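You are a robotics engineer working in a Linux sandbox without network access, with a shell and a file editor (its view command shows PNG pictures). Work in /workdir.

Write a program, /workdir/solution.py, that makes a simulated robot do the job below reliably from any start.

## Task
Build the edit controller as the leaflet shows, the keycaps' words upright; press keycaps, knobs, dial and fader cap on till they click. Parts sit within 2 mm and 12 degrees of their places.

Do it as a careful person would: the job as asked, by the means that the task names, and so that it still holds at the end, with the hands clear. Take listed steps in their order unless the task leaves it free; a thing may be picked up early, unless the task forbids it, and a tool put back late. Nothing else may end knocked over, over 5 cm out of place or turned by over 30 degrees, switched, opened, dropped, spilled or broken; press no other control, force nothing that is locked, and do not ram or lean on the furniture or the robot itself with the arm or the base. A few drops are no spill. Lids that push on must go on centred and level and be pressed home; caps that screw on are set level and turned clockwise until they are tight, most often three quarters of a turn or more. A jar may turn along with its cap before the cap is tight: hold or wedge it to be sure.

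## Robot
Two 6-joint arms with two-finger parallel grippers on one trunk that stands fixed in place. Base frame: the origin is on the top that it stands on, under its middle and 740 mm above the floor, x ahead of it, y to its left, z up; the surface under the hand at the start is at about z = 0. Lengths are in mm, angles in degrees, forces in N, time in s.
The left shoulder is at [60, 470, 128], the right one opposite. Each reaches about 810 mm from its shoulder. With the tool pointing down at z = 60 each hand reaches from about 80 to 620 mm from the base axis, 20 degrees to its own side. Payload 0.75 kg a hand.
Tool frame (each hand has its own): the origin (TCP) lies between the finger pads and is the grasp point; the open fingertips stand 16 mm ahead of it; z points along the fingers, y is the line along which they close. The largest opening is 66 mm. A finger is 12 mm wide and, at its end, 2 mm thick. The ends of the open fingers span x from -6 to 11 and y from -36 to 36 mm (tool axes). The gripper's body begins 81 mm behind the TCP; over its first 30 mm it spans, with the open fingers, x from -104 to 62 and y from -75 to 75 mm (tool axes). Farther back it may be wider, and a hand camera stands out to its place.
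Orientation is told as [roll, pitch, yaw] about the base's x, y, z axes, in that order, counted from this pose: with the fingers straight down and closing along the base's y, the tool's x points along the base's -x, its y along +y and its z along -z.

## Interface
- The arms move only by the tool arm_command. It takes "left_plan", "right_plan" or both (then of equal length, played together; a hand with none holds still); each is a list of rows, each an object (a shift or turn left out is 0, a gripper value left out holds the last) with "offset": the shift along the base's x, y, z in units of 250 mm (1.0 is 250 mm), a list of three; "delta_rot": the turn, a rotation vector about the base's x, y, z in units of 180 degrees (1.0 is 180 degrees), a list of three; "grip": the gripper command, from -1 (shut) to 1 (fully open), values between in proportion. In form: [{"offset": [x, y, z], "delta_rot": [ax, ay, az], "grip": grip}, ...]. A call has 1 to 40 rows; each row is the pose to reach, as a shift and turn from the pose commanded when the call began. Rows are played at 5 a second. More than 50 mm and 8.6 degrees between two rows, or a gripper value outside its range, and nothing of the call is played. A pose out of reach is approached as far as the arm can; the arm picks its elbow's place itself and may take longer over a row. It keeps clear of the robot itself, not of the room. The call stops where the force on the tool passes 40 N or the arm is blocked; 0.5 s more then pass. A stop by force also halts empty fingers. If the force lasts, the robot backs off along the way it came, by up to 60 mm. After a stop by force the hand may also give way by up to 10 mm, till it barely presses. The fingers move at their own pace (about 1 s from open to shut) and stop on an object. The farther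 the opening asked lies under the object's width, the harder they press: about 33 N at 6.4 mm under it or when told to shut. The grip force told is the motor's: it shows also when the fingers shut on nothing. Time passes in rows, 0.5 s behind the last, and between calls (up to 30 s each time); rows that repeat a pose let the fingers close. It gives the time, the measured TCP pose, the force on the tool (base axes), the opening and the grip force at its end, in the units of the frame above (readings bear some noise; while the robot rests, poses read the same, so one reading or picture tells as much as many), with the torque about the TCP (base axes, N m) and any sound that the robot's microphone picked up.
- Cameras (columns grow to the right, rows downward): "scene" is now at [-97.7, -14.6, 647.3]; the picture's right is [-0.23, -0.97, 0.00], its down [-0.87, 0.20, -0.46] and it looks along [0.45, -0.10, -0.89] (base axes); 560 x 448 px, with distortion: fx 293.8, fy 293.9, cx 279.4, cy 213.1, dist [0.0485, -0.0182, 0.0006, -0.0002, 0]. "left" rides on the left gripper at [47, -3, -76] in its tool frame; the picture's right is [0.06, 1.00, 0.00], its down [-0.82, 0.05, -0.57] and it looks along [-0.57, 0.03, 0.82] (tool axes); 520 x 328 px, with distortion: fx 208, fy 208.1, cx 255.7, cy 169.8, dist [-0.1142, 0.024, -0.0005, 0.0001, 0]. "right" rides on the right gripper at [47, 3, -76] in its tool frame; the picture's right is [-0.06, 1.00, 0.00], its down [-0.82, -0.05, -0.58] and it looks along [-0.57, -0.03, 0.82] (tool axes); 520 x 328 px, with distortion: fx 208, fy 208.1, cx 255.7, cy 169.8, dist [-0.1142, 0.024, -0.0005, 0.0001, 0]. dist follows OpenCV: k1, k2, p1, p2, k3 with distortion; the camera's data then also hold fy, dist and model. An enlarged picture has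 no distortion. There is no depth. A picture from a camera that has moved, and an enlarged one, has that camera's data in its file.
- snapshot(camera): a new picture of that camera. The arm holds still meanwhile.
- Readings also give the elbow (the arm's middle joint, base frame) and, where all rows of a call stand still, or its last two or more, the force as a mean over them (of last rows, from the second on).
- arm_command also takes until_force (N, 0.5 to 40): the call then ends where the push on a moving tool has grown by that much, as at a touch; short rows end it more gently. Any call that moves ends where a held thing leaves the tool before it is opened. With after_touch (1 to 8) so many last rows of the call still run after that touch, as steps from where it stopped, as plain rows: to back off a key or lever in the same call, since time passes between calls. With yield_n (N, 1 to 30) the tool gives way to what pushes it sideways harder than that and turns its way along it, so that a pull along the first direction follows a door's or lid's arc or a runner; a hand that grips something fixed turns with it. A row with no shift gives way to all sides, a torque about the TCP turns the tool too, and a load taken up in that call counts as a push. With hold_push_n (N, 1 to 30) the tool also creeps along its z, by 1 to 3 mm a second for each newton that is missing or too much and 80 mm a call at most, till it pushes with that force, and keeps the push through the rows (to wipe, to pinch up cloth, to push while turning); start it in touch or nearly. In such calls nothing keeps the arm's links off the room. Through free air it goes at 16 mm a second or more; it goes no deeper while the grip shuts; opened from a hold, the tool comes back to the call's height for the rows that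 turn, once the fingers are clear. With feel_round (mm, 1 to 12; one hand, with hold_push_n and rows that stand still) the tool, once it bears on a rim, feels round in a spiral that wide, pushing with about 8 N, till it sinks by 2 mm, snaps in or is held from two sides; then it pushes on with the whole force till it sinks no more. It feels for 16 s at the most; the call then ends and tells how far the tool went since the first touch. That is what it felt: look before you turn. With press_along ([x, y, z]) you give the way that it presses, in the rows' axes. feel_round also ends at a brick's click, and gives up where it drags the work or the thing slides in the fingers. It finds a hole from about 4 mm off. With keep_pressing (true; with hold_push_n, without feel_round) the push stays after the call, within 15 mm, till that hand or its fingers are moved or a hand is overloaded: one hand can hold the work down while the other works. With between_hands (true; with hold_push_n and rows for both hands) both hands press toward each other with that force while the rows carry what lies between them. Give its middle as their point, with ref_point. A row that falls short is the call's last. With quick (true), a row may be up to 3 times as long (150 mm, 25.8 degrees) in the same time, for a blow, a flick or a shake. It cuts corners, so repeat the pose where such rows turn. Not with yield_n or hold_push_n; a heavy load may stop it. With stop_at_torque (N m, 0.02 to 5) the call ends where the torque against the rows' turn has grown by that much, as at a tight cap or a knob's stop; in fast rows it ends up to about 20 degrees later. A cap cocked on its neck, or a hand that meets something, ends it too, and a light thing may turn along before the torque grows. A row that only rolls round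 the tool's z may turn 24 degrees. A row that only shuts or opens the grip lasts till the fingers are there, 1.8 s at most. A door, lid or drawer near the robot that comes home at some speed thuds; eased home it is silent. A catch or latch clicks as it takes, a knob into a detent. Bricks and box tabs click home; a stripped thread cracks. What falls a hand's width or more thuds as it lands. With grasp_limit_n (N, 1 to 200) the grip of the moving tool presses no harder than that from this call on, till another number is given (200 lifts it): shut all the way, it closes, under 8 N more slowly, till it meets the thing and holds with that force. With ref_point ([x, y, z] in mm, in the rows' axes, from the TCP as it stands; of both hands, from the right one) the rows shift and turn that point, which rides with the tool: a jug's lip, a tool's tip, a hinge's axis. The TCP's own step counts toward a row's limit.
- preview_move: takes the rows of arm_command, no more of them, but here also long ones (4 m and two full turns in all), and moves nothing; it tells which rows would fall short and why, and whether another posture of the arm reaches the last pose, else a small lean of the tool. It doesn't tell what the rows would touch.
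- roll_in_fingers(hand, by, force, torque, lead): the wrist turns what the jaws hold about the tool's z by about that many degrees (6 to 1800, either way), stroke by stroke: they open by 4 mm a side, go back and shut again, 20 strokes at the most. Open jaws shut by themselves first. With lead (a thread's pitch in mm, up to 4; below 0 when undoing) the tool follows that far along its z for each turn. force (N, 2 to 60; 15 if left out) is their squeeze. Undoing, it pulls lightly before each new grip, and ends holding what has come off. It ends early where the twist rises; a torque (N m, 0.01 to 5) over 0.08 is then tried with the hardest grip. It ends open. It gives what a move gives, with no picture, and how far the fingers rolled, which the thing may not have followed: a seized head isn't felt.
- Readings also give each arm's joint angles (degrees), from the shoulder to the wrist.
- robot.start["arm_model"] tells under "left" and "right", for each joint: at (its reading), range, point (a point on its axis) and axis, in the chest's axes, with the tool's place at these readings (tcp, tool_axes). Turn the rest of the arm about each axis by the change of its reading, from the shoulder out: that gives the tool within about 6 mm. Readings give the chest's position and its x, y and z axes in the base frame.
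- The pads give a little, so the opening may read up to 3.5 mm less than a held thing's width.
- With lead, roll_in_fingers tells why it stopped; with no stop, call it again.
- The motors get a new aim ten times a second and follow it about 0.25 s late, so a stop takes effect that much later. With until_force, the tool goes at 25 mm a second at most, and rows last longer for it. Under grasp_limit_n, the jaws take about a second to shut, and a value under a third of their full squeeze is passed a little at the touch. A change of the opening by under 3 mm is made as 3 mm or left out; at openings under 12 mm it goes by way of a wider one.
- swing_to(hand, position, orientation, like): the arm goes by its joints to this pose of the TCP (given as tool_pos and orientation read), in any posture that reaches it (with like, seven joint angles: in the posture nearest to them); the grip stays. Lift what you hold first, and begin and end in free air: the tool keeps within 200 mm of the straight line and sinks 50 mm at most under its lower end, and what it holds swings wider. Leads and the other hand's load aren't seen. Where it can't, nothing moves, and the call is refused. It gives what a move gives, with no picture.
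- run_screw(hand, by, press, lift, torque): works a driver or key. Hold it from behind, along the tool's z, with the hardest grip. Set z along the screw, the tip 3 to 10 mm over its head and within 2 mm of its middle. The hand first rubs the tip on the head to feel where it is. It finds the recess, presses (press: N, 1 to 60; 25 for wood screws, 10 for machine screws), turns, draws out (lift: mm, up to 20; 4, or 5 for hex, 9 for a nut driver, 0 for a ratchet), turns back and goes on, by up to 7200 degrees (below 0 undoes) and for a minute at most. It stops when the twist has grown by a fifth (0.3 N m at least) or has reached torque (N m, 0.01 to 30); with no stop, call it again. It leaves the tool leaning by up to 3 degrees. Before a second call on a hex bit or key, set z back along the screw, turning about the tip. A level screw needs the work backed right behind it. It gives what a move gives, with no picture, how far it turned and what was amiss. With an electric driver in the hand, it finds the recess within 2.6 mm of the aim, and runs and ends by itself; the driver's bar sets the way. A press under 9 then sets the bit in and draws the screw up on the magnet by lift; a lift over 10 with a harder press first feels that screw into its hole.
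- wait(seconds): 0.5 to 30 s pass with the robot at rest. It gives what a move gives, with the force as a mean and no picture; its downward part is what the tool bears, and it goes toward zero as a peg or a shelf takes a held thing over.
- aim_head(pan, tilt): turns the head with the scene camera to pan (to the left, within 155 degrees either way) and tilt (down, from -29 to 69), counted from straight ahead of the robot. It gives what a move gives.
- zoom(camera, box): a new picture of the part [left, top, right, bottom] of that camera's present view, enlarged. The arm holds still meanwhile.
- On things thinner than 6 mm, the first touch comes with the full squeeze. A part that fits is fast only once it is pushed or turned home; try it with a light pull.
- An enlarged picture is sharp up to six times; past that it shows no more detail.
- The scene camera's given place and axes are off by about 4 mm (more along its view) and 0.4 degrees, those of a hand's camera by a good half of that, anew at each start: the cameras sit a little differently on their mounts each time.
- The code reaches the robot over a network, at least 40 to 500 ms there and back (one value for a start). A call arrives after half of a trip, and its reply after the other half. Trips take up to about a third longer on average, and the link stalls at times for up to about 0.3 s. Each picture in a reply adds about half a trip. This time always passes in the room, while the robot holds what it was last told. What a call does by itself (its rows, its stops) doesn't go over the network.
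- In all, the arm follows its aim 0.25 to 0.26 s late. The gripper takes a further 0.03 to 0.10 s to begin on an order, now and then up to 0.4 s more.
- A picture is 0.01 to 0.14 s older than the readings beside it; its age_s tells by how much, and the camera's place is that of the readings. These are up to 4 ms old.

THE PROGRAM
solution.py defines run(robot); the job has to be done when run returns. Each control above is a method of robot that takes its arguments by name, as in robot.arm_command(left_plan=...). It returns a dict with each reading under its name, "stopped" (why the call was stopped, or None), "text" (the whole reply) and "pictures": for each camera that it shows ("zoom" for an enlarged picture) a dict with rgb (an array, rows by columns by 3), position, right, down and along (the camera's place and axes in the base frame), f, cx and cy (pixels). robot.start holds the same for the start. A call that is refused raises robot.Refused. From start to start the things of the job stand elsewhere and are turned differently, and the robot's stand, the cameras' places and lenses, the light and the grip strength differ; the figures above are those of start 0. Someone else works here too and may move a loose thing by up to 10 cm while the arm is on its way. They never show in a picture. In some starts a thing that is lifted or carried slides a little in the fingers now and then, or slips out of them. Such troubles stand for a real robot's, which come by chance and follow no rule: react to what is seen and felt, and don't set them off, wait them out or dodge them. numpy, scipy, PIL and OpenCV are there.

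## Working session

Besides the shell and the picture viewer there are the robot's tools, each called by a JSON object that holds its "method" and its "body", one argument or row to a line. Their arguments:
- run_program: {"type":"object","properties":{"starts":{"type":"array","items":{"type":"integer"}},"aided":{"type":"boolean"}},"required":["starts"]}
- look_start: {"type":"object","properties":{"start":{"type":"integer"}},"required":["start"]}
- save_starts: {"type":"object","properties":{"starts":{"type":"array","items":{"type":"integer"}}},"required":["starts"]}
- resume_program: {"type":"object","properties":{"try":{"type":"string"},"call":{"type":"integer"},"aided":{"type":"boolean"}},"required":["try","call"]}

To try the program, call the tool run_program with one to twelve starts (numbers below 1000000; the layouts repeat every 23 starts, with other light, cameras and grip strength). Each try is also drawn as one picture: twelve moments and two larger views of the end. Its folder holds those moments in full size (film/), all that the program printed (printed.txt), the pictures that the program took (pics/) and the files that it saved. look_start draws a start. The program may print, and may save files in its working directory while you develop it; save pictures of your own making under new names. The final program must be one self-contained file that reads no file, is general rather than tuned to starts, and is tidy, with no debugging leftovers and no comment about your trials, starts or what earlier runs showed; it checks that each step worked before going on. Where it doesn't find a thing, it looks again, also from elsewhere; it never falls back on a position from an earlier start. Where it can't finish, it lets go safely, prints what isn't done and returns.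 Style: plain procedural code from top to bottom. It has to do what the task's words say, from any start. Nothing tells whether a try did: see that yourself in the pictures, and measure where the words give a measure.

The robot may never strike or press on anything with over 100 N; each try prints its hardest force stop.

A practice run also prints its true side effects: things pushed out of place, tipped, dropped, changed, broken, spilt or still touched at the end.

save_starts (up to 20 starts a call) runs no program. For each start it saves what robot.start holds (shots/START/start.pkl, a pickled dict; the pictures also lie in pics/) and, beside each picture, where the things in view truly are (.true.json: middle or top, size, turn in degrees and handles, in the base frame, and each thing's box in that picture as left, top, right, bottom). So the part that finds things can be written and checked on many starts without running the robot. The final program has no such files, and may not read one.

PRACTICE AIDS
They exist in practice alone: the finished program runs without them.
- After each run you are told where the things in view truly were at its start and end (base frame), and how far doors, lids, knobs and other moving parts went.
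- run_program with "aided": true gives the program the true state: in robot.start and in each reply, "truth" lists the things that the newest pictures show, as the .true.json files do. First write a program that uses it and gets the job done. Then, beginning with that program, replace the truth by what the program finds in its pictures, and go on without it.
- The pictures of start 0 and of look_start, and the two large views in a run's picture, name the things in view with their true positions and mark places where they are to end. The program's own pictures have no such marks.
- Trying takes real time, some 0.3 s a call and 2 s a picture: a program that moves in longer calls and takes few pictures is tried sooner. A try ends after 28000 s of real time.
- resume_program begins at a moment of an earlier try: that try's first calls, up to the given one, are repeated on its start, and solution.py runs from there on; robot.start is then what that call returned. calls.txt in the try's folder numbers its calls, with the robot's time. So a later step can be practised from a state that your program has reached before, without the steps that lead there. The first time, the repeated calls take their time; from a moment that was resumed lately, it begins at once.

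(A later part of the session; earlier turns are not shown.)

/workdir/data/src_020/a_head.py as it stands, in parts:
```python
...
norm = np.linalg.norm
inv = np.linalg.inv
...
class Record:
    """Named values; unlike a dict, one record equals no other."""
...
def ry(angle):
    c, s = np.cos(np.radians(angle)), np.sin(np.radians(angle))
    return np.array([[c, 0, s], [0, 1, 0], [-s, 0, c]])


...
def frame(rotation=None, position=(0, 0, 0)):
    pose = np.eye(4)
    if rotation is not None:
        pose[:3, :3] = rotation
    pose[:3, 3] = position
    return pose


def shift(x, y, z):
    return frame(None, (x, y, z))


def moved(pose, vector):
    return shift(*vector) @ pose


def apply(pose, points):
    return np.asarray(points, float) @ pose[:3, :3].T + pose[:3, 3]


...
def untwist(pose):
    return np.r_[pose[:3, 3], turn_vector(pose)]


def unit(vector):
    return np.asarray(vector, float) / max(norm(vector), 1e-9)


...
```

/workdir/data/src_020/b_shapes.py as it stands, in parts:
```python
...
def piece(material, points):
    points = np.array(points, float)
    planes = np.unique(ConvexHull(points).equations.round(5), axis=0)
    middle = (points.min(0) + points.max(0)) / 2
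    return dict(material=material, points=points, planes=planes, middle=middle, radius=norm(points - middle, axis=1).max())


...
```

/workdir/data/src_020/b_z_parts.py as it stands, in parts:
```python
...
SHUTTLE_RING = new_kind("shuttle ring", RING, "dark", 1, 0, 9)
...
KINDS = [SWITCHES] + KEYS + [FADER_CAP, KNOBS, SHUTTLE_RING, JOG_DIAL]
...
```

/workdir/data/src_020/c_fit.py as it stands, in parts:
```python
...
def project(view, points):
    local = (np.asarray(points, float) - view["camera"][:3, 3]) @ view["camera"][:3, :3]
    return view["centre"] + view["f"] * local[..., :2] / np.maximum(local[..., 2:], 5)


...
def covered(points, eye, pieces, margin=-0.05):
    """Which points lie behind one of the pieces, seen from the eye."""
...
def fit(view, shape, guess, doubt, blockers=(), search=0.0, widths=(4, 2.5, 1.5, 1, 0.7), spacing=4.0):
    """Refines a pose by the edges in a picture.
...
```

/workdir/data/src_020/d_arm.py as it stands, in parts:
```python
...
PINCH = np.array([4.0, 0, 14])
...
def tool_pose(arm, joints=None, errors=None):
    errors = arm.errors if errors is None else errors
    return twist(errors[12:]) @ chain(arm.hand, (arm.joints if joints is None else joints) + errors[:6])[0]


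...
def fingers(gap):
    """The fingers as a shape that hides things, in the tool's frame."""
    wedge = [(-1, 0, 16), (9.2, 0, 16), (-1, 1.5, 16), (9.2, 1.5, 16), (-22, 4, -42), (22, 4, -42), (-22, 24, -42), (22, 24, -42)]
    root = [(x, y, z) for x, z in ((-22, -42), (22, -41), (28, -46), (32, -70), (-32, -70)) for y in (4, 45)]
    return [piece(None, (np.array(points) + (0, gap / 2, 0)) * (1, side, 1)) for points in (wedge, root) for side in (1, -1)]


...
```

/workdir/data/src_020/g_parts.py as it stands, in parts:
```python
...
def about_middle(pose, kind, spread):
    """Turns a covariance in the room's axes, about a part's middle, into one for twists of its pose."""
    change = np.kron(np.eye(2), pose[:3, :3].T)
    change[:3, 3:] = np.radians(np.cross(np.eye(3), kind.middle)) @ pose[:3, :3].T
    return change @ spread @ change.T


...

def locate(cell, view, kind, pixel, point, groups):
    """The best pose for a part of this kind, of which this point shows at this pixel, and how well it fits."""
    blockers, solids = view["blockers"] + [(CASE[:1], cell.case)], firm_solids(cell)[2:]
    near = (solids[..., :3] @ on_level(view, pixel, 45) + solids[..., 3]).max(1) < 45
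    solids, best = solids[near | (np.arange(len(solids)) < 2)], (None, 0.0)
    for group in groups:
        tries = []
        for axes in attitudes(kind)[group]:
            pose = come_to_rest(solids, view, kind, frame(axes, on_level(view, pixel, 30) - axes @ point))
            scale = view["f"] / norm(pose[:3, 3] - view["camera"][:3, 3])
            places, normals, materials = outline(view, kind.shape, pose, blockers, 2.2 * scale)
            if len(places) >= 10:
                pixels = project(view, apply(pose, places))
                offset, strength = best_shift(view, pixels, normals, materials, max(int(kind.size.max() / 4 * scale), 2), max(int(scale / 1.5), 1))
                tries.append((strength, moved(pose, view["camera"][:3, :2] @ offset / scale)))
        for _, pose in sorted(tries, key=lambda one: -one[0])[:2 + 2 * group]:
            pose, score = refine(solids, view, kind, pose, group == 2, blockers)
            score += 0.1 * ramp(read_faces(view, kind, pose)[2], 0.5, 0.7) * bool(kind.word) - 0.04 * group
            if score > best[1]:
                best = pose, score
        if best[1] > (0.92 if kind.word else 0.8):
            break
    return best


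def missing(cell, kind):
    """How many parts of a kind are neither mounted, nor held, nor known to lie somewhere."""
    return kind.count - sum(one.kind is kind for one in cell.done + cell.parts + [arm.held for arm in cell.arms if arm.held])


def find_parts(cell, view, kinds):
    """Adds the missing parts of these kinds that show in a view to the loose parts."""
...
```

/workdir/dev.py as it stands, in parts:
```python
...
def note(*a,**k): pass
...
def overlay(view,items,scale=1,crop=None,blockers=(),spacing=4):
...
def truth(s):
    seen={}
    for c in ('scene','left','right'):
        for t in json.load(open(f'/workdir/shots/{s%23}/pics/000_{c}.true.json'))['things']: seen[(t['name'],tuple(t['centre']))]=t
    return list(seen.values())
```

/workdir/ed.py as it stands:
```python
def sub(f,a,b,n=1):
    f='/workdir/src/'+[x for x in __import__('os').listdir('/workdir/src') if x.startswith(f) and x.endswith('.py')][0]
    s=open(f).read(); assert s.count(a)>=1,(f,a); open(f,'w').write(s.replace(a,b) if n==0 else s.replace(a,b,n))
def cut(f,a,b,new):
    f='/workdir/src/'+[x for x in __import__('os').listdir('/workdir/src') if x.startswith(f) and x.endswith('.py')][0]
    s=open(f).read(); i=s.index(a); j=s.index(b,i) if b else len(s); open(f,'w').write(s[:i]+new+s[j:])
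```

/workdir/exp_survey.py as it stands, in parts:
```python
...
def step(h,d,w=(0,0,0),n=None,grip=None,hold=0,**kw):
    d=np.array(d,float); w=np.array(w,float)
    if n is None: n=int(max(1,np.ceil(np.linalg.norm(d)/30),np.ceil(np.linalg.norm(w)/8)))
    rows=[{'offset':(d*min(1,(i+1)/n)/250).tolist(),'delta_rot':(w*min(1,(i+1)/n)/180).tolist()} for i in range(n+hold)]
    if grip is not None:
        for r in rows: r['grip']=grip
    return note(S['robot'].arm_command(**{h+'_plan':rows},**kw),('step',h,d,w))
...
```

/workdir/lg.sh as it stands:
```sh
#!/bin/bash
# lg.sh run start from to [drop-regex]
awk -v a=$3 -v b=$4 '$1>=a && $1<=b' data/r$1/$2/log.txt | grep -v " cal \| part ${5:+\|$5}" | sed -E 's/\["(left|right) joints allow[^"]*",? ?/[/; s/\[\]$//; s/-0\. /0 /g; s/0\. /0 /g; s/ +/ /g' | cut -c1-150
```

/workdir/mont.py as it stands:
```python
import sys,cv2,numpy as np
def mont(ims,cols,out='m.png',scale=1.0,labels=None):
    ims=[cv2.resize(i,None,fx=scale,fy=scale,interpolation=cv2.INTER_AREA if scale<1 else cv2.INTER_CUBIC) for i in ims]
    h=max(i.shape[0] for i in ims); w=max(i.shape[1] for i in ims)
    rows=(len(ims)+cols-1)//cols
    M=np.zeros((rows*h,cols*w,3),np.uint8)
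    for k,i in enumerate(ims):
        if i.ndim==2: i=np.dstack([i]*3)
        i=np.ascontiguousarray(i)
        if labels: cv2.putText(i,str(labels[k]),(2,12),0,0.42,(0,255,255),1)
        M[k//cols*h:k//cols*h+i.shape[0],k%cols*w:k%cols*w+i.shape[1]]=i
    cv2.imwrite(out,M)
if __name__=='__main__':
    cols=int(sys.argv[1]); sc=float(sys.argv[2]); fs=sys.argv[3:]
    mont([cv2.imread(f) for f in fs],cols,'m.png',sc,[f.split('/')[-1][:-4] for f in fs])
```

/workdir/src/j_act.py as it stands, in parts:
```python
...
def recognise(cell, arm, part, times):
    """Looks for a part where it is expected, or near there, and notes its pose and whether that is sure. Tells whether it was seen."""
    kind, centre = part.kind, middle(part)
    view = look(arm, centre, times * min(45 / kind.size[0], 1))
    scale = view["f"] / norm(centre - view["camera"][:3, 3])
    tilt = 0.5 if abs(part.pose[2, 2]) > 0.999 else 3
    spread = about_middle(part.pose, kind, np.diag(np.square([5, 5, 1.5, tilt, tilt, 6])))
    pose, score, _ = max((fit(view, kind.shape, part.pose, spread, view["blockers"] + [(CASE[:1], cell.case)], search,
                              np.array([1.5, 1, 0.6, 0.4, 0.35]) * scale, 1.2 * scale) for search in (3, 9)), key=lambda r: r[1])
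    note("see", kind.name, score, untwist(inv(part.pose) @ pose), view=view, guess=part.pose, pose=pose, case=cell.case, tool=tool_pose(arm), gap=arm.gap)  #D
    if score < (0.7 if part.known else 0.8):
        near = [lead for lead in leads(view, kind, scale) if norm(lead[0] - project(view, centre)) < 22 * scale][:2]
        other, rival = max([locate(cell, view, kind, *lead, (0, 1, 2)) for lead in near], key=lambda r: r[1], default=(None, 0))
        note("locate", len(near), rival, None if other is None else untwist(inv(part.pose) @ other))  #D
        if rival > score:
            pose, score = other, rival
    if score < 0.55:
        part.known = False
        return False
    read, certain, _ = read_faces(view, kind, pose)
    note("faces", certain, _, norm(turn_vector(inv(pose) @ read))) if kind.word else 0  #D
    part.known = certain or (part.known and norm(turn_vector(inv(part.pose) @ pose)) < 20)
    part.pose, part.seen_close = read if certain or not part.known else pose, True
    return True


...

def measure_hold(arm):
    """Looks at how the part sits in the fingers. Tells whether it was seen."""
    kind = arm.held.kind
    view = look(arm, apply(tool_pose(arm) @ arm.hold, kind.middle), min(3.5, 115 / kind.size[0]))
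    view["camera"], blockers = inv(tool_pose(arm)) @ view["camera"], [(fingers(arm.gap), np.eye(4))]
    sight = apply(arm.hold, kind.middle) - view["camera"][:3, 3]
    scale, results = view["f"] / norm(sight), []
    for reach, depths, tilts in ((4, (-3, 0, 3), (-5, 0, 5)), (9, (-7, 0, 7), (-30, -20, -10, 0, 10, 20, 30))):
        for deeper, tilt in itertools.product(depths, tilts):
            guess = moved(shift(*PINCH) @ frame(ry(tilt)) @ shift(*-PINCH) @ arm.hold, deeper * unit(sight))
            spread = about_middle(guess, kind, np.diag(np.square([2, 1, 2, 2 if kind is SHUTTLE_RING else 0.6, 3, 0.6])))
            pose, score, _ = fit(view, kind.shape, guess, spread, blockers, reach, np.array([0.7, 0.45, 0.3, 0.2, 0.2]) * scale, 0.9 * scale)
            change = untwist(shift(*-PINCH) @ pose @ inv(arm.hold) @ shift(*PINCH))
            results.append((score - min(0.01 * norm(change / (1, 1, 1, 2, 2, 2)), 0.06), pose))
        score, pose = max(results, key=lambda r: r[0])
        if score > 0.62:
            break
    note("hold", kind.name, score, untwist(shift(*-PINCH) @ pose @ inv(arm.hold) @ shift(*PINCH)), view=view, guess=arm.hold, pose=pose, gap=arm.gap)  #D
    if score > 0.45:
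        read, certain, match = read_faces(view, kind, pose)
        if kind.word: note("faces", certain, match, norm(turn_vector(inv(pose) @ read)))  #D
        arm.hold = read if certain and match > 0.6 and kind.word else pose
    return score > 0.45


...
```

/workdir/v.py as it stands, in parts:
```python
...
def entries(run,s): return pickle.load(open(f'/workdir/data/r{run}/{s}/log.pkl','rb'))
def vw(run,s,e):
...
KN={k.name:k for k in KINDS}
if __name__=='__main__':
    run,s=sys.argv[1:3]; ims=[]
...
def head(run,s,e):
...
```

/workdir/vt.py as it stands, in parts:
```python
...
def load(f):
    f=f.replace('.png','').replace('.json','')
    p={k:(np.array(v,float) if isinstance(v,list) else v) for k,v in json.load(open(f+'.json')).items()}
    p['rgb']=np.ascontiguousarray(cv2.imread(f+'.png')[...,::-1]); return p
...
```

```bash
cd /workdir; cat > t_h3.py <<'EOF'
# caches hold pictures (first hold of each pick) for fast experiments
from v import *
D=[]
for run,ss in((20,(31,37,2,3,5,7,9,15,17,18,20)),(18,(4,10,19,12,21))):
    for s in ss:
        L=open(f'data/r{run}/{s}/log.txt').read().split('\n'); shut=[int(l.split()[0]) for l in L if ' shut ' in l]; last=-1
        for e in entries(run,s):
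            if e['tag']=='hold':
                p=max(c for c in shut if c<e['call'])
                if p!=last:
                    v=vw(run,s,e); v['rgb']=v['rgb'].astype(np.float16); D.append((run,s,e['call'],e['args'][0],e['guess'],e['gap'],v,e['pose'],e['args'][1]))
                last=p
pickle.dump(D,open('/tmp/holds.pkl','wb')); print(len(D))
for s in sorted({(d[0],d[1]) for d in D}):
    a=np.array([np.percentile(d[6]['rgb'].astype(np.float32).max(-1),[10,50,90,99]) for d in D if (d[0],d[1])==s]); print(s,a.min(0).round(),a.max(0).round(),np.round(min(d[8] for d in D if (d[0],d[1])==s),2))
EOF
time python3 t_h3.py
```

```text
278
(18, 4) [ 21.  67. 147. 169.] [ 43. 142. 197. 243.] 0.52
(18, 10) [ 30.  83. 164. 182.] [ 44. 147. 212. 248.] 0.56
(18, 12) [ 22.  73. 133. 150.] [ 41. 124. 178. 226.] 0.57
(18, 19) [ 30.  81. 151. 180.] [ 53. 155. 220. 246.] 0.53
(18, 21) [ 24.  63. 149. 176.] [ 48. 142. 216. 248.] 0.56
(20, 2) [ 22.  72. 129. 136.] [ 39. 122. 172. 211.] 0.55
(20, 3) [ 19.  67. 143. 153.] [ 45. 148. 215. 252.] 0.53
(20, 5) [ 28.  77. 162. 178.] [ 45. 147. 201. 231.] 0.54
(20, 7) [ 29.  72. 143. 161.] [ 43. 139. 189. 222.] 0.53
(20, 9) [ 30.  67. 154. 178.] [ 47. 135. 199. 236.] 0.54
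(20, 15) [ 23.  71. 126. 147.] [ 36. 106. 160. 234.] 0.54
(20, 17) [ 20.  65. 131. 142.] [ 41. 131. 184. 238.] 0.54
(20, 18) [ 32.  85. 167. 184.] [ 50. 137. 203. 240.] 0.54
(20, 20) [ 22.  71. 139. 154.] [ 41. 118. 171. 232.] 0.51
(20, 31) [ 29.  90. 160. 167.] [ 57. 151. 208. 241.] 0.54
(20, 37) [ 23.  59. 132. 146.] [ 36. 123. 157. 228.] 0.5
real	0m5.738s
user	0m5.172s
sys	0m0.660s
```

```bash
cd /workdir; cat > t_h4.py <<'EOF'
from v import *
D=pickle.load(open('/tmp/holds.pkl','rb'))
ims=[]
for name in ('switch','knob','shuttle ring','jog dial'):
    d=sorted([d for d in D if d[3]==name],key=lambda d:d[8]); print(name,len(d),np.percentile([x[8] for x in d],[0,10,50,90]))
    for x in d[:2]+[d[len(d)//2]]:
        v=dict(x[6],rgb=x[6]['rgb'].astype(np.float32)); print('  ',x[:3],round(x[8],2))
        ims.append(overlay(v,[(KN[name].shape,x[7])],blockers=[(fingers(x[5]),np.eye(4))],spacing=6))
cv2.imwrite('m.png',np.vstack([np.hstack(ims[i:i+3]) for i in range(0,12,3)]))
EOF
python3 t_h4.py
```

```text
switch 100 [0.5  0.61 0.68 0.75]
   (20, 37, 200) 0.5
   (20, 37, 137) 0.53
   (20, 9, 126) 0.68
knob 32 [0.53 0.54 0.61 0.65]
   (20, 3, 815) 0.53
   (20, 20, 563) 0.53
   (20, 18, 454) 0.62
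shuttle ring 17 [0.51 0.53 0.55 0.57]
   (20, 20, 590) 0.51
   (18, 4, 533) 0.52
   (20, 37, 650) 0.55
jog dial 16 [0.63 0.72 0.83 0.86]
   (18, 21, 555) 0.63
   (20, 18, 591) 0.72
   (20, 3, 869) 0.83
```

View /workdir/m.png

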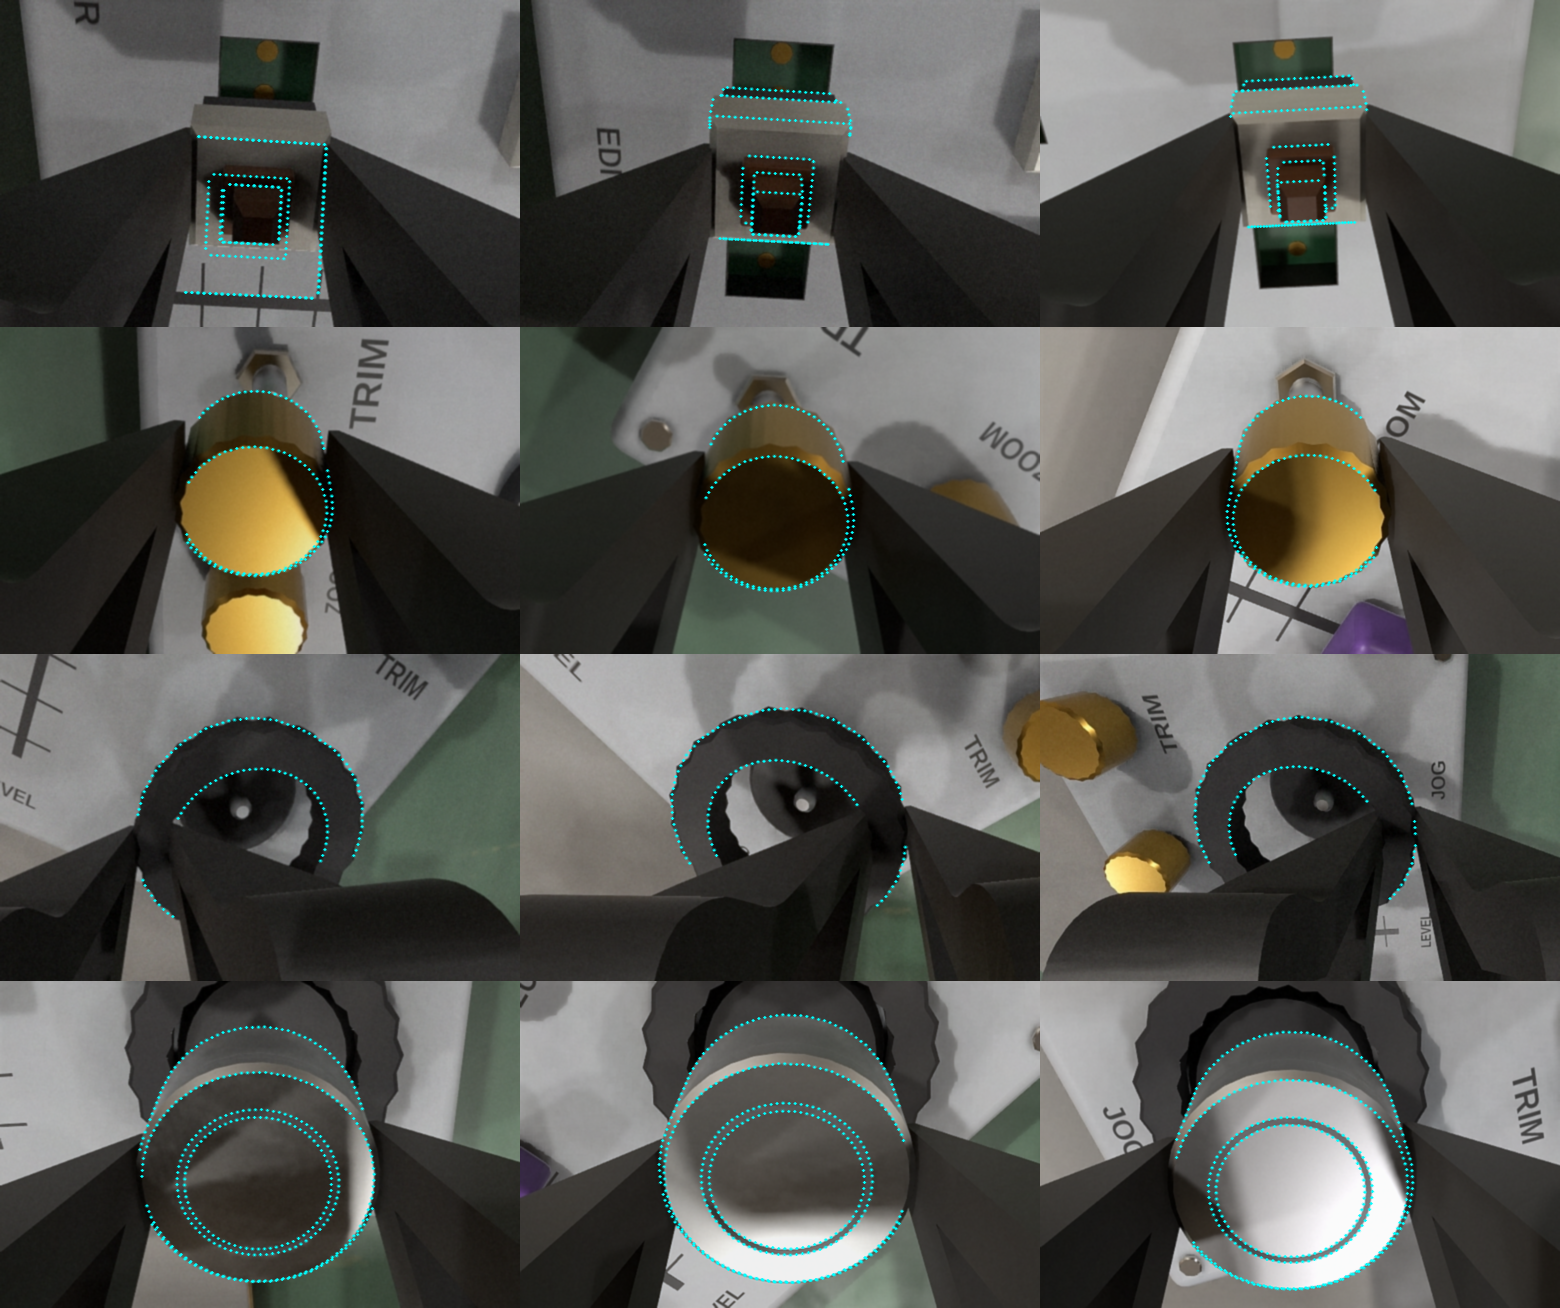

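```bash
cd /workdir; cat > e3.py <<'EOF'
from ed import *
cut('j_','''    view["camera"], blockers = inv(tool_pose(arm))''','''    note("hold"''','''    view["camera"], blockers = inv(tool_pose(arm)) @ view["camera"], [(fingers(arm.gap), np.eye(4))]
    view["rgb"] *= np.clip(GAIN / np.percentile(view["rgb"], 95), 1, 2.5)
    sight = apply(arm.hold, kind.middle) - view["camera"][:3, 3]
    scale, results = view["f"] / norm(sight), []
    for reach, depths, tilts in ((0, (0,), (0,)), (3, (-3, 0, 3), (-5, 0, 5)), (9, (-7, 0, 7), (-30, -20, -10, 0, 10, 20, 30))):
        for deeper, tilt in itertools.product(depths, tilts):
            guess = moved(shift(*PINCH) @ frame(ry(tilt)) @ shift(*-PINCH) @ arm.hold, deeper * unit(sight))
            spread = about_middle(guess, kind, np.diag(np.square([2, 1, 2, 2 if kind is SHUTTLE_RING else 0.05, 3, 0.05])))
            pose, score, _ = fit(view, kind.shape, guess, spread, blockers, reach, np.array([0.7, 0.45, 0.3, 0.2, 0.2]) * scale, 0.9 * scale)
            change = untwist(shift(*-PINCH) @ pose @ inv(arm.hold) @ shift(*PINCH))
            results.append((score - min(0.01 * norm(change / (1, 0.7, 1, 2, 2, 2)), 0.12), pose))
        score, pose = max(results, key=lambda r: r[0])
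        if reach and score > 0.62:
            break
''')
sub('j_','def measure_hold','GAIN = 220\ndef measure_hold')
EOF
python3 e3.py; cat > t_h5.py <<'EOF'
from v import *
import dev,collections
D=pickle.load(open('/tmp/holds.pkl','rb'))
def replay(x,guess=None):
    v=dict(x[6],rgb=x[6]['rgb'].astype(np.float32)); k=KN[x[3]]
    arm=Record(held=Record(kind=k),hold=x[4] if guess is None else guess,gap=x[5])
    dev.look=lambda *a:dict(v); dev.tool_pose=lambda a:np.eye(4)
    got=[]; dev.note=lambda t,*a,**kw:got.append((a,kw)) if t=='hold' else 0
    dev.measure_hold(arm); return got[0][0][1],got[0][1]['pose'],got[0][0][2]
if __name__=='__main__':
  for g in map(float,sys.argv[1:]):
    dev.GAIN=g; St=collections.defaultdict(list); t0=time.time(); R=[]
    for x in D:
        if 'keycap' in x[3] and x[2]%4: continue
        sc,p,ch=replay(x); St[x[3].split()[-1]].append(np.r_[sc,ch]); R.append((x[:4],sc,ch,p))
        if np.abs(ch/(3,2.5,4,2,6,2)).max()>1: print('   ',x[:4],round(sc,2),ch.round(1))
    pickle.dump(R,open(f'/tmp/h{g:.0f}.pkl','wb'))
    print('gain',g,round(time.time()-t0))
    for k,a in St.items(): a=np.array(a); print(' ',k,len(a),np.percentile(a[:,0],[0,10,50]),'mean',a[:,1:].mean(0),'sd',a[:,1:].std(0))
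EOF
(python3 t_h5.py 1 > /tmp/a1.txt; python3 t_h5.py 300 > /tmp/a3.txt) & python3 t_h5.py 220 > /tmp/a2.txt; wait; cat /tmp/a1.txt /tmp/a2.txt /tmp/a3.txt
```

```text
    (20, 31, 512, 'shuttle ring') 0.54 [-3.  -0.3 -0.2  0.5  0.2  0. ]
    (20, 5, 388, 'STOP keycap') 0.74 [-1.6 -1.3 -1.1 -0.  -7.4 -0. ]
gain 1.0 62
  switch 100 [0.44 0.61 0.68] mean [-0.6  -0.12 -0.22  0.   -0.42 -0.  ] sd [0.99 0.67 1.01 0.01 0.42 0.01]
  cap 16 [0.81 0.82 0.88] mean [-0.69 -0.03 -1.31  0.    0.05 -0.01] sd [0.68 0.5  0.73 0.01 0.3  0.02]
  knob 32 [0.53 0.54 0.61] mean [-0.58  0.01 -1.08 -0.    0.53  0.  ] sd [1.06 0.66 0.81 0.   0.41 0.  ]
  ring 17 [0.51 0.52 0.54] mean [-0.96 -0.06 -0.75  0.29 -0.23  0.01] sd [1.02 0.64 0.82 0.44 1.03 0.04]
  dial 16 [0.63 0.71 0.82] mean [-0.41 -0.03 -1.18 -0.01 -0.25  0.  ] sd [0.79 0.7  0.54 0.04 0.27 0.  ]
  keycap 20 [0.52 0.78 0.86] mean [ 0.29  0.01 -0.83 -0.   -0.66  0.  ] sd [1.15 0.91 0.52 0.   1.8  0.01]
    (20, 31, 512, 'shuttle ring') 0.54 [-3.  -0.3 -0.2  0.5  0.1  0. ]
    (20, 5, 388, 'STOP keycap') 0.74 [-1.6 -1.3 -1.1 -0.  -7.3 -0. ]
gain 220.0 56
  switch 100 [0.53 0.62 0.7 ] mean [-0.6  -0.12 -0.24  0.   -0.43 -0.  ] sd [0.98 0.67 1.02 0.01 0.42 0.01]
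  cap 16 [0.81 0.84 0.88] mean [-0.68 -0.03 -1.33  0.    0.09 -0.01] sd [0.67 0.5  0.74 0.01 0.32 0.02]
  knob 32 [0.54 0.58 0.65] mean [-0.57  0.01 -1.11 -0.    0.54  0.  ] sd [1.06 0.66 0.79 0.   0.41 0.  ]
  ring 17 [0.51 0.52 0.55] mean [-0.96 -0.06 -0.75  0.28 -0.24  0.01] sd [1.03 0.65 0.81 0.43 0.97 0.03]
  dial 16 [0.63 0.72 0.82] mean [-0.41 -0.03 -1.18 -0.01 -0.26  0.  ] sd [0.79 0.7  0.54 0.04 0.27 0.  ]
  keycap 20 [0.61 0.8  0.88] mean [ 0.28  0.01 -0.83 -0.   -0.44  0.  ] sd [1.13 0.91 0.52 0.   1.8  0.01]
    (20, 31, 512, 'shuttle ring') 0.54 [-3.  -0.3 -0.2  0.5  0.1  0. ]
    (20, 5, 388, 'STOP keycap') 0.74 [-1.6 -1.3 -1.1 -0.  -7.4 -0. ]
gain 300.0 57
  switch 100 [0.56 0.64 0.7 ] mean [-0.6  -0.12 -0.24  0.   -0.42 -0.  ] sd [0.99 0.67 1.01 0.01 0.42 0.01]
  cap 16 [0.81 0.84 0.9 ] mean [-0.68 -0.07 -1.32  0.    0.08 -0.01] sd [0.68 0.54 0.73 0.01 0.26 0.01]
  knob 32 [0.54 0.58 0.64] mean [-0.58  0.01 -1.05 -0.    0.61  0.  ] sd [1.06 0.66 0.78 0.01 0.39 0.  ]
  ring 17 [0.51 0.52 0.55] mean [-0.96 -0.06 -0.76  0.27 -0.25  0.02] sd [1.02 0.64 0.8  0.46 1.   0.02]
  dial 16 [0.64 0.72 0.82] mean [-0.41 -0.03 -1.18 -0.01 -0.26  0.  ] sd [0.79 0.7  0.54 0.04 0.27 0.  ]
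  keycap 20 [0.74 0.81 0.88] mean [ 0.29  0.01 -0.85 -0.   -0.57  0.  ] sd [1.14 0.9  0.53 0.   2.18 0.01]
```

```bash
cd /workdir; ./lg.sh 20 5 385 402 CREEP; cat > t_h4.py <<'EOF'
from t_h5 import *
dev.GAIN=280
ims=[]
for x in [d for d in D if d[3]=='STOP keycap']:
    sc,p,ch=replay(x); print(x[:3],round(sc,2),ch.round(1))
    v=dict(x[6],rgb=x[6]['rgb'].astype(np.float32))
    if abs(ch[4])>1.5 or sc<.7: ims.append(overlay(v,[(KN[x[3]].shape,p)],blockers=[(fingers(x[5]),np.eye(4))],spacing=6))
ims+=[ims[0]*0]*(-len(ims)%3)
cv2.imwrite('m.png',np.vstack([np.hstack(ims[i:i+3]) for i in range(0,len(ims),3)]))
EOF
python3 t_h4.py
```

```text
385 574s shut 23.20 24.00
388 578s hold STOP keycap 0.75 [-1.6 -1.3 -1.3 -0.6 -4.8 -0.4]
388 578s faces True 0.88 0.00
389 578s case 0.78 [0.4 0 0 0.6 0.5 -0.1]
391 583s case 0.76 [-0.2 0.1 0.4 0 -0.1 0 ]
391 583s set on STOP keycap 0 [0.7 -0.5 5.7] [0.5 -0.4 5.9 0 0.9 -0.4] [1.1 -1.7 7.9]
393 585s hold STOP keycap 0.78 [0.2 0 -0.6 -0.7 1. -0.7]
393 585s faces True 0.86 0.00
394 585s case 0.86 [0.2 0.1 0.1 -0.4 -0.6 -0.1]
396 589s case 0.77 [-0.2 -0.2 0.4 0.4 0.1 -0.1]
396 589s set on STOP keycap 1 [-0.3 -0.5 1.5] [-0.6 -0.7 1.8 0 0.6 -0.2] [2.1 2.6 6.9]
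401 596s case 0.87 [-0.3 0.1 -0.4 -0.1 0.2 0 ]
402 596s after STOP keycap 0.92 [0.1 -0.4 1.9 0.4 -0.8 -0.5]
(20, 31, 331) 0.88 [-2.5 -0.2 -1.2  0.  -0.  -0. ]
(20, 37, 354) 0.86 [-1.4 -0.5 -1.9  0.  -2.2  0. ]
(20, 2, 503) 0.89 [-1.8 -0.5 -1.3  0.   0.3 -0. ]
(20, 3, 696) 0.81 [ 1.6 -1.5  0.5 -0.   0.9  0. ]
(20, 5, 388) 0.74 [-1.6 -1.3 -1.1 -0.  -7.2 -0. ]
(20, 7, 408) 0.82 [ 2.1  0.7 -0.6  0.  -1.7 -0. ]
(20, 9, 559) 0.81 [ 1.7  0.4  0.2  0.  -0.   0. ]
(20, 15, 435) 0.84 [ 2.2  1.1 -0.8  0.   0.3 -0. ]
(20, 17, 419) 0.79 [-0.   1.5  1.2  0.  -3.7  0. ]
(20, 18, 364) 0.82 [ 0.2  1.  -1.9  0.   0.6 -0. ]
(20, 20, 456) 0.88 [-1.6 -0.6 -0.6 -0.   0.1  0. ]
(18, 4, 393) 0.93 [ 0.9 -0.3  0.2  0.  -0.4 -0. ]
(18, 10, 390) 0.84 [ 1.  -0.  -0.2  0.  -0.2  0. ]
(18, 19, 486) 0.86 [ 0.3  0.2  0.4 -0.  -0.5  0. ]
(18, 12, 421) 0.86 [-0.6 -0.  -0.6  0.  -0.2 -0. ]
(18, 21, 331) 0.95 [ 0.1 -0.   0.   0.  -0.2  0. ]
```

View /workdir/m.png

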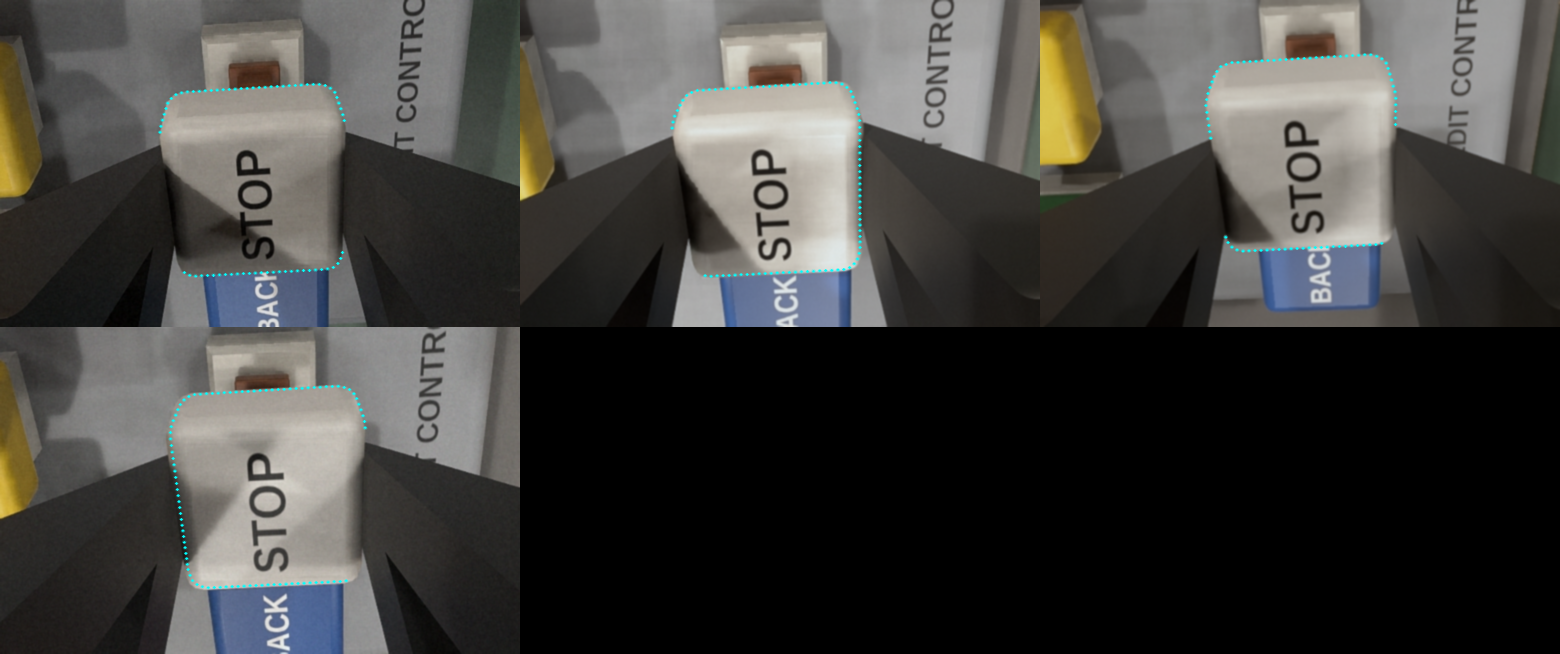

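```bash
cd /workdir; cat > e3.py <<'EOF'
from ed import *
sub('j_','GAIN = 220\n','')
sub('j_','np.clip(GAIN / np.percentile(view["rgb"], 95), 1, 2.5)','np.clip(280 / np.percentile(view["rgb"], 95), 1, 2.5)')
sub('j_','''    if score > 0.45:
        read, certain''','''    if score > 0.42:
        read, certain''')
sub('j_','    return score > 0.45\n','    return score > 0.42\n')
EOF
python3 e3.py; grep -n "part \|search\|LOOK AT\|survey\|EMPTY" data/r20/2/log.txt | cut -c1-110 | head -60
```

```text
1:20 10s survey 0.94 [269.4 -43.4 42.9 -0.  -0.1 -90.2] [284.3 -43.7 15.  0.  0.  -0.2]
27:65 76s survey 0.94 [269.4 -43.4 43.  -0.  -0.1 -90.2] [284.3 -43.7 15.  0.  0.  -0.2]
28:65 76s part OUT keycap 1.09 [267.1 -349.5  22.1] 0.03 True
29:65 76s part PLAY keycap 1.09 [223.2 -271.  22. ] 0.01 True
30:65 76s part STOP keycap 1.07 [267.4 -229.  22.1] 0.02 True
31:65 76s part MARK keycap 1.04 [185.1 -215.6  22. ] 0.02 True
32:65 76s part fader cap 0.95 [313.1 271.9 23. ] 0.07 True
33:65 76s part IN keycap 0.94 [272.2 -308.4  22.1] 0.03 True
34:65 76s part knob 0.90 [330.6 141.6 23.5] 0.07 True
35:65 76s part jog dial 0.89 [336.4 -334.8  24.9] 0.10 True
36:65 76s part switch 0.88 [261.9 248.  28.1] 0.19 True
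37:65 76s part knob 0.87 [330.8 201.7 23.5] 0.09 True
38:65 76s part switch 0.86 [223.3 126.9 28.1] 0.07 True
39:65 76s part shuttle ring 0.85 [345.2 -244.7  20.6] 0.75 True
40:65 76s part switch 0.85 [295.9 214.8 28.1] 0.22 True
41:65 76s part switch 0.80 [268.7 141.6 28. ] 0.18 True
42:65 76s part BACK keycap 0.99 [166.5 -351.5  12.1] 89.86 False
43:65 76s part switch 0.77 [282.8 179.8 28.1] 0.33 True
129:168 260s LOOK AT SEAT switch 0.00
133:174 272s search switch [340. -80. 10.]
135:175 272s part switch 0.59 [245.6 12.8 65.2] 134.44 True
155:206 332s survey 0.93 [269.4 -43.3 42.8 -0.  -0.1 -90.2] [284.3 -43.7 15.  0.  0.  -0.2]
156:206 332s part PLAY keycap 1.09 [223.2 -271.  22. ] 0.01 True
157:206 332s part OUT keycap 1.09 [267.1 -349.4  22.1] 0.03 True
158:206 332s part STOP keycap 1.07 [267.4 -228.9  22.1] 0.02 True
159:206 332s part MARK keycap 1.05 [185.1 -215.5  22. ] 0.02 True
160:206 332s part fader cap 0.95 [313. 271.9 23. ] 0.09 True
161:206 332s part IN keycap 0.93 [272.2 -308.4  22.1] 0.03 True
162:206 332s part knob 0.90 [330.6 141.6 23.5] 0.07 True
163:206 332s part jog dial 0.90 [336.4 -334.8  24.9] 0.14 True
164:206 332s part knob 0.88 [330.8 201.7 23.5] 0.08 True
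165:206 332s part shuttle ring 0.85 [345.2 -244.7  20.6] 0.73 True
166:206 332s part BACK keycap 0.99 [166.5 -351.4  12.1] 89.87 False
172:206 332s LOOK AT SEAT switch 0.00
176:210 372s search switch [340. -80. 10.]
178:211 372s part switch 0.59 [246.2  9.2 68.2] 136.49 True
188:231 408s survey 0.93 [269.4 -43.3 42.9 -0.  -0.1 -90.2] [284.3 -43.7 15.  0.  0.  -0.2]
189:231 408s part OUT keycap 1.09 [267.1 -349.4  22.1] 0.03 True
190:231 408s part PLAY keycap 1.09 [223.2 -271.  22. ] 0.01 True
191:231 408s part STOP keycap 1.07 [267.4 -228.9  22.1] 0.02 True
192:231 408s part MARK keycap 1.05 [185.1 -215.5  22. ] 0.03 True
193:231 408s part fader cap 0.96 [313. 271.9 23. ] 0.08 True
194:231 408s part IN keycap 0.94 [272.2 -308.4  22.1] 0.02 True
195:231 408s part jog dial 0.90 [336.4 -334.8  24.9] 0.15 True
196:231 408s part knob 0.90 [330.7 141.6 23.5] 0.09 True
197:231 408s part knob 0.88 [330.8 201.7 23.5] 0.08 True
198:231 408s part shuttle ring 0.84 [345.2 -244.7  20.5] 0.73 True
199:231 408s part BACK keycap 0.99 [166.5 -351.5  12.1] 89.88 False
205:231 408s LOOK AT SEAT switch 0.00
208:235 447s search switch [340. -80. 10.]
210:236 447s part switch 0.61 [293.4 -28.9 68.4] 0.04 True
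271:321 583s survey 0.93 [269.4 -43.4 42.9 -0.  -0.1 -90.2] [284.3 -43.7 15.  0.  0.  -0.2]
272:321 583s part PLAY keycap 1.09 [223.2 -271.  22. ] 0.01 True
273:321 583s part OUT keycap 1.09 [267.1 -349.4  22.1] 0.03 True
274:321 583s part STOP keycap 1.07 [267.4 -228.9  22.1] 0.02 True
275:321 583s part knob 0.90 [330.6 141.6 23.5] 0.09 True
276:321 583s part fader cap 0.90 [313. 271.9 23. ] 0.06 True
277:321 583s part jog dial 0.89 [336.4 -334.8  24.9] 0.11 True
278:321 583s part knob 0.88 [330.8 201.7 23.5] 0.08 True
279:321 583s part shuttle ring 0.85 [345.2 -244.7  20.6] 0.74 True
```

```bash
cd /workdir; cat > e3.py <<'EOF'
from ed import *
sub('g_','''def locate(cell, view''','''def lookalike(cell, view, kind, pose):
    """What comes off the score of a fit that lies, in the picture, on a mounted part of the same kind."""
    eye = view["camera"][:3, 3]
    twins = [piece(None, apply(cell.case @ step.seat, kind.points)) for step in cell.done if step.kind is kind]
    return 0.25 * covered(2 * apply(pose, [kind.middle]) - eye, eye, twins, 2)[0]


def locate(cell, view''')
sub('g_','''* bool(kind.word) - 0.04 * group
''','''* bool(kind.word) - 0.04 * group - lookalike(cell, view, kind, pose)
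''')
sub('j_','''    note("see", kind.name''','''    score -= lookalike(cell, view, kind, pose)
    note("see", kind.name''')
EOF
python3 e3.py; cat > t_head.py <<'EOF'
# replays find_parts on the logged head views (after calibration) and compares with the truth
from v import *
import dev,os
if not os.path.exists('/tmp/heads.pkl'):
    H=[]
    for run,ss in((20,(23,31,37,2,3,5,7,9,15,17,18,20)),(18,(0,4,10,19,12,21,8,14))):
        for s in ss:
            e=[e for e in entries(run,s) if e['tag']=='survey'][1]; v=head(run,s,e); v['rgb']=v['rgb'].astype(np.float16); H.append((run,s,v,e['pose'],e['board']))
    pickle.dump(H,open('/tmp/heads.pkl','wb'))
H=pickle.load(open('/tmp/heads.pkl','rb'))
if __name__=='__main__':
  for run,s,v,case,board in H[int(sys.argv[1])::2]:
    v=dict(v,rgb=v['rgb'].astype(np.float32)); got=[]
    dev.note=lambda t,*a,**k:got.append(a)
    cell=Record(board=board,case=case,done=[],parts=[],arms=[],empty=[]); t0=time.time()
    dev.find_parts(cell,v,KINDS); T=truth(s); bad=[]
    for name,sc,m,ang,c in got:
        d=min(norm(np.array(t['centre'])[:2]-m[:2]) for t in T)
        if d>12 or sc<.72: bad.append(f'{name} {sc:.2f} d{d:.0f} a{ang:.0f}')
    print(run,s,len(got),[k.name for k in KINDS if missing(cell,k)],bad,f'{time.time()-t0:.0f}s',flush=True)
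EOF
python3 -c "import t_head"; python3 t_head.py 0 > /tmp/a1.txt & python3 t_head.py 1 > /tmp/a2.txt; wait; cat /tmp/a1.txt /tmp/a2.txt
```

```text
20 23 16 ['jog dial'] ['fader cap 0.95 d44 a0', 'knob 0.89 d66 a0', 'switch 0.72 d7 a90'] 33s
20 37 17 [] ['knob 0.85 d66 a0', 'fader cap 0.76 d67 a0'] 13s
20 3 17 [] ['fader cap 0.95 d53 a0', 'knob 0.89 d37 a0'] 12s
20 7 17 [] ['fader cap 0.96 d40 a0', 'knob 0.87 d58 a0', 'switch 0.65 d7 a90'] 32s
20 15 17 [] ['knob 0.89 d71 a0', 'fader cap 0.85 d41 a0', 'switch 0.61 d7 a93'] 33s
20 18 17 [] ['knob 0.88 d55 a0', 'fader cap 0.83 d44 a0', 'switch 0.58 d4 a90'] 33s
18 0 17 [] ['fader cap 0.93 d58 a0', 'knob 0.88 d77 a0', 'switch 0.72 d8 a90'] 14s
18 10 17 [] ['fader cap 0.97 d67 a0', 'knob 0.85 d50 a0', 'switch 0.70 d6 a90', 'switch 0.62 d6 a90'] 35s
18 12 17 [] ['knob 0.88 d57 a0', 'fader cap 0.85 d43 a0', 'switch 0.70 d5 a90'] 30s
18 8 17 [] ['fader cap 0.93 d64 a0', 'knob 0.91 d56 a0'] 11s
20 31 17 [] ['fader cap 0.95 d52 a0', 'knob 0.90 d49 a0'] 12s
20 2 16 ['switch'] ['fader cap 0.95 d56 a0', 'knob 0.87 d31 a0'] 31s
20 5 17 [] ['fader cap 0.90 d72 a0', 'knob 0.87 d73 a0', 'switch 0.69 d2 a90', 'switch 0.67 d2 a90'] 32s
20 9 17 [] ['fader cap 0.92 d31 a0', 'knob 0.88 d45 a0', 'switch 0.63 d7 a90'] 26s
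20 17 17 [] ['fader cap 0.94 d82 a0', 'knob 0.85 d43 a0', 'switch 0.72 d11 a90'] 11s
20 20 17 [] ['fader cap 0.94 d78 a0', 'knob 0.88 d44 a0', 'switch 0.72 d4 a90'] 11s
18 4 17 [] ['fader cap 0.96 d65 a0', 'knob 0.89 d62 a0', 'shuttle ring 0.85 d12 a1', 'knob 0.84 d12 a0', 'switch 0.84 d12 a0', 'switch 0.78 d12 a0', 'switch 0.67 d10 a93'] 33s
18 19 17 [] ['knob 0.88 d63 a0', 'fader cap 0.73 d47 a180', 'switch 0.66 d6 a90'] 30s
18 21 17 [] ['fader cap 0.97 d64 a0', 'knob 0.90 d40 a0'] 8s
18 14 17 [] ['fader cap 0.89 d63 a0', 'knob 0.88 d67 a0'] 13s
```

```bash
cd /workdir; cat > t_x.py <<'EOF'
from t_head import *
ims=[]
for run,s,v,case,board in H:
    v=dict(v,rgb=v['rgb'].astype(np.float32))
    for t in truth(s):
        c=np.array(t['centre'])
        if ('switch' in t['name'] and c[2]<12 and len(ims)<21) or (s in(23,0) and 'dial' in t['name']):
            u=project(v,c).astype(int); r=40
            im=np.clip(v['rgb'],0,255).astype(np.uint8)[max(u[1]-r,0):u[1]+r,max(u[0]-r,0):u[0]+r,::-1]
            im=cv2.resize(im,(240,240),interpolation=cv2.INTER_CUBIC); cv2.putText(im,f"{s} {c[0]:.0f},{c[1]:.0f}",(2,14),0,.5,(0,255,255),1); ims.append(im)
ims+=[ims[0]*0]*(-len(ims)%6)
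cv2.imwrite('m.png',np.vstack([np.hstack(ims[i:i+6]) for i in range(0,len(ims),6)]))
EOF
python3 t_x.py
```

```text
(no output)
```

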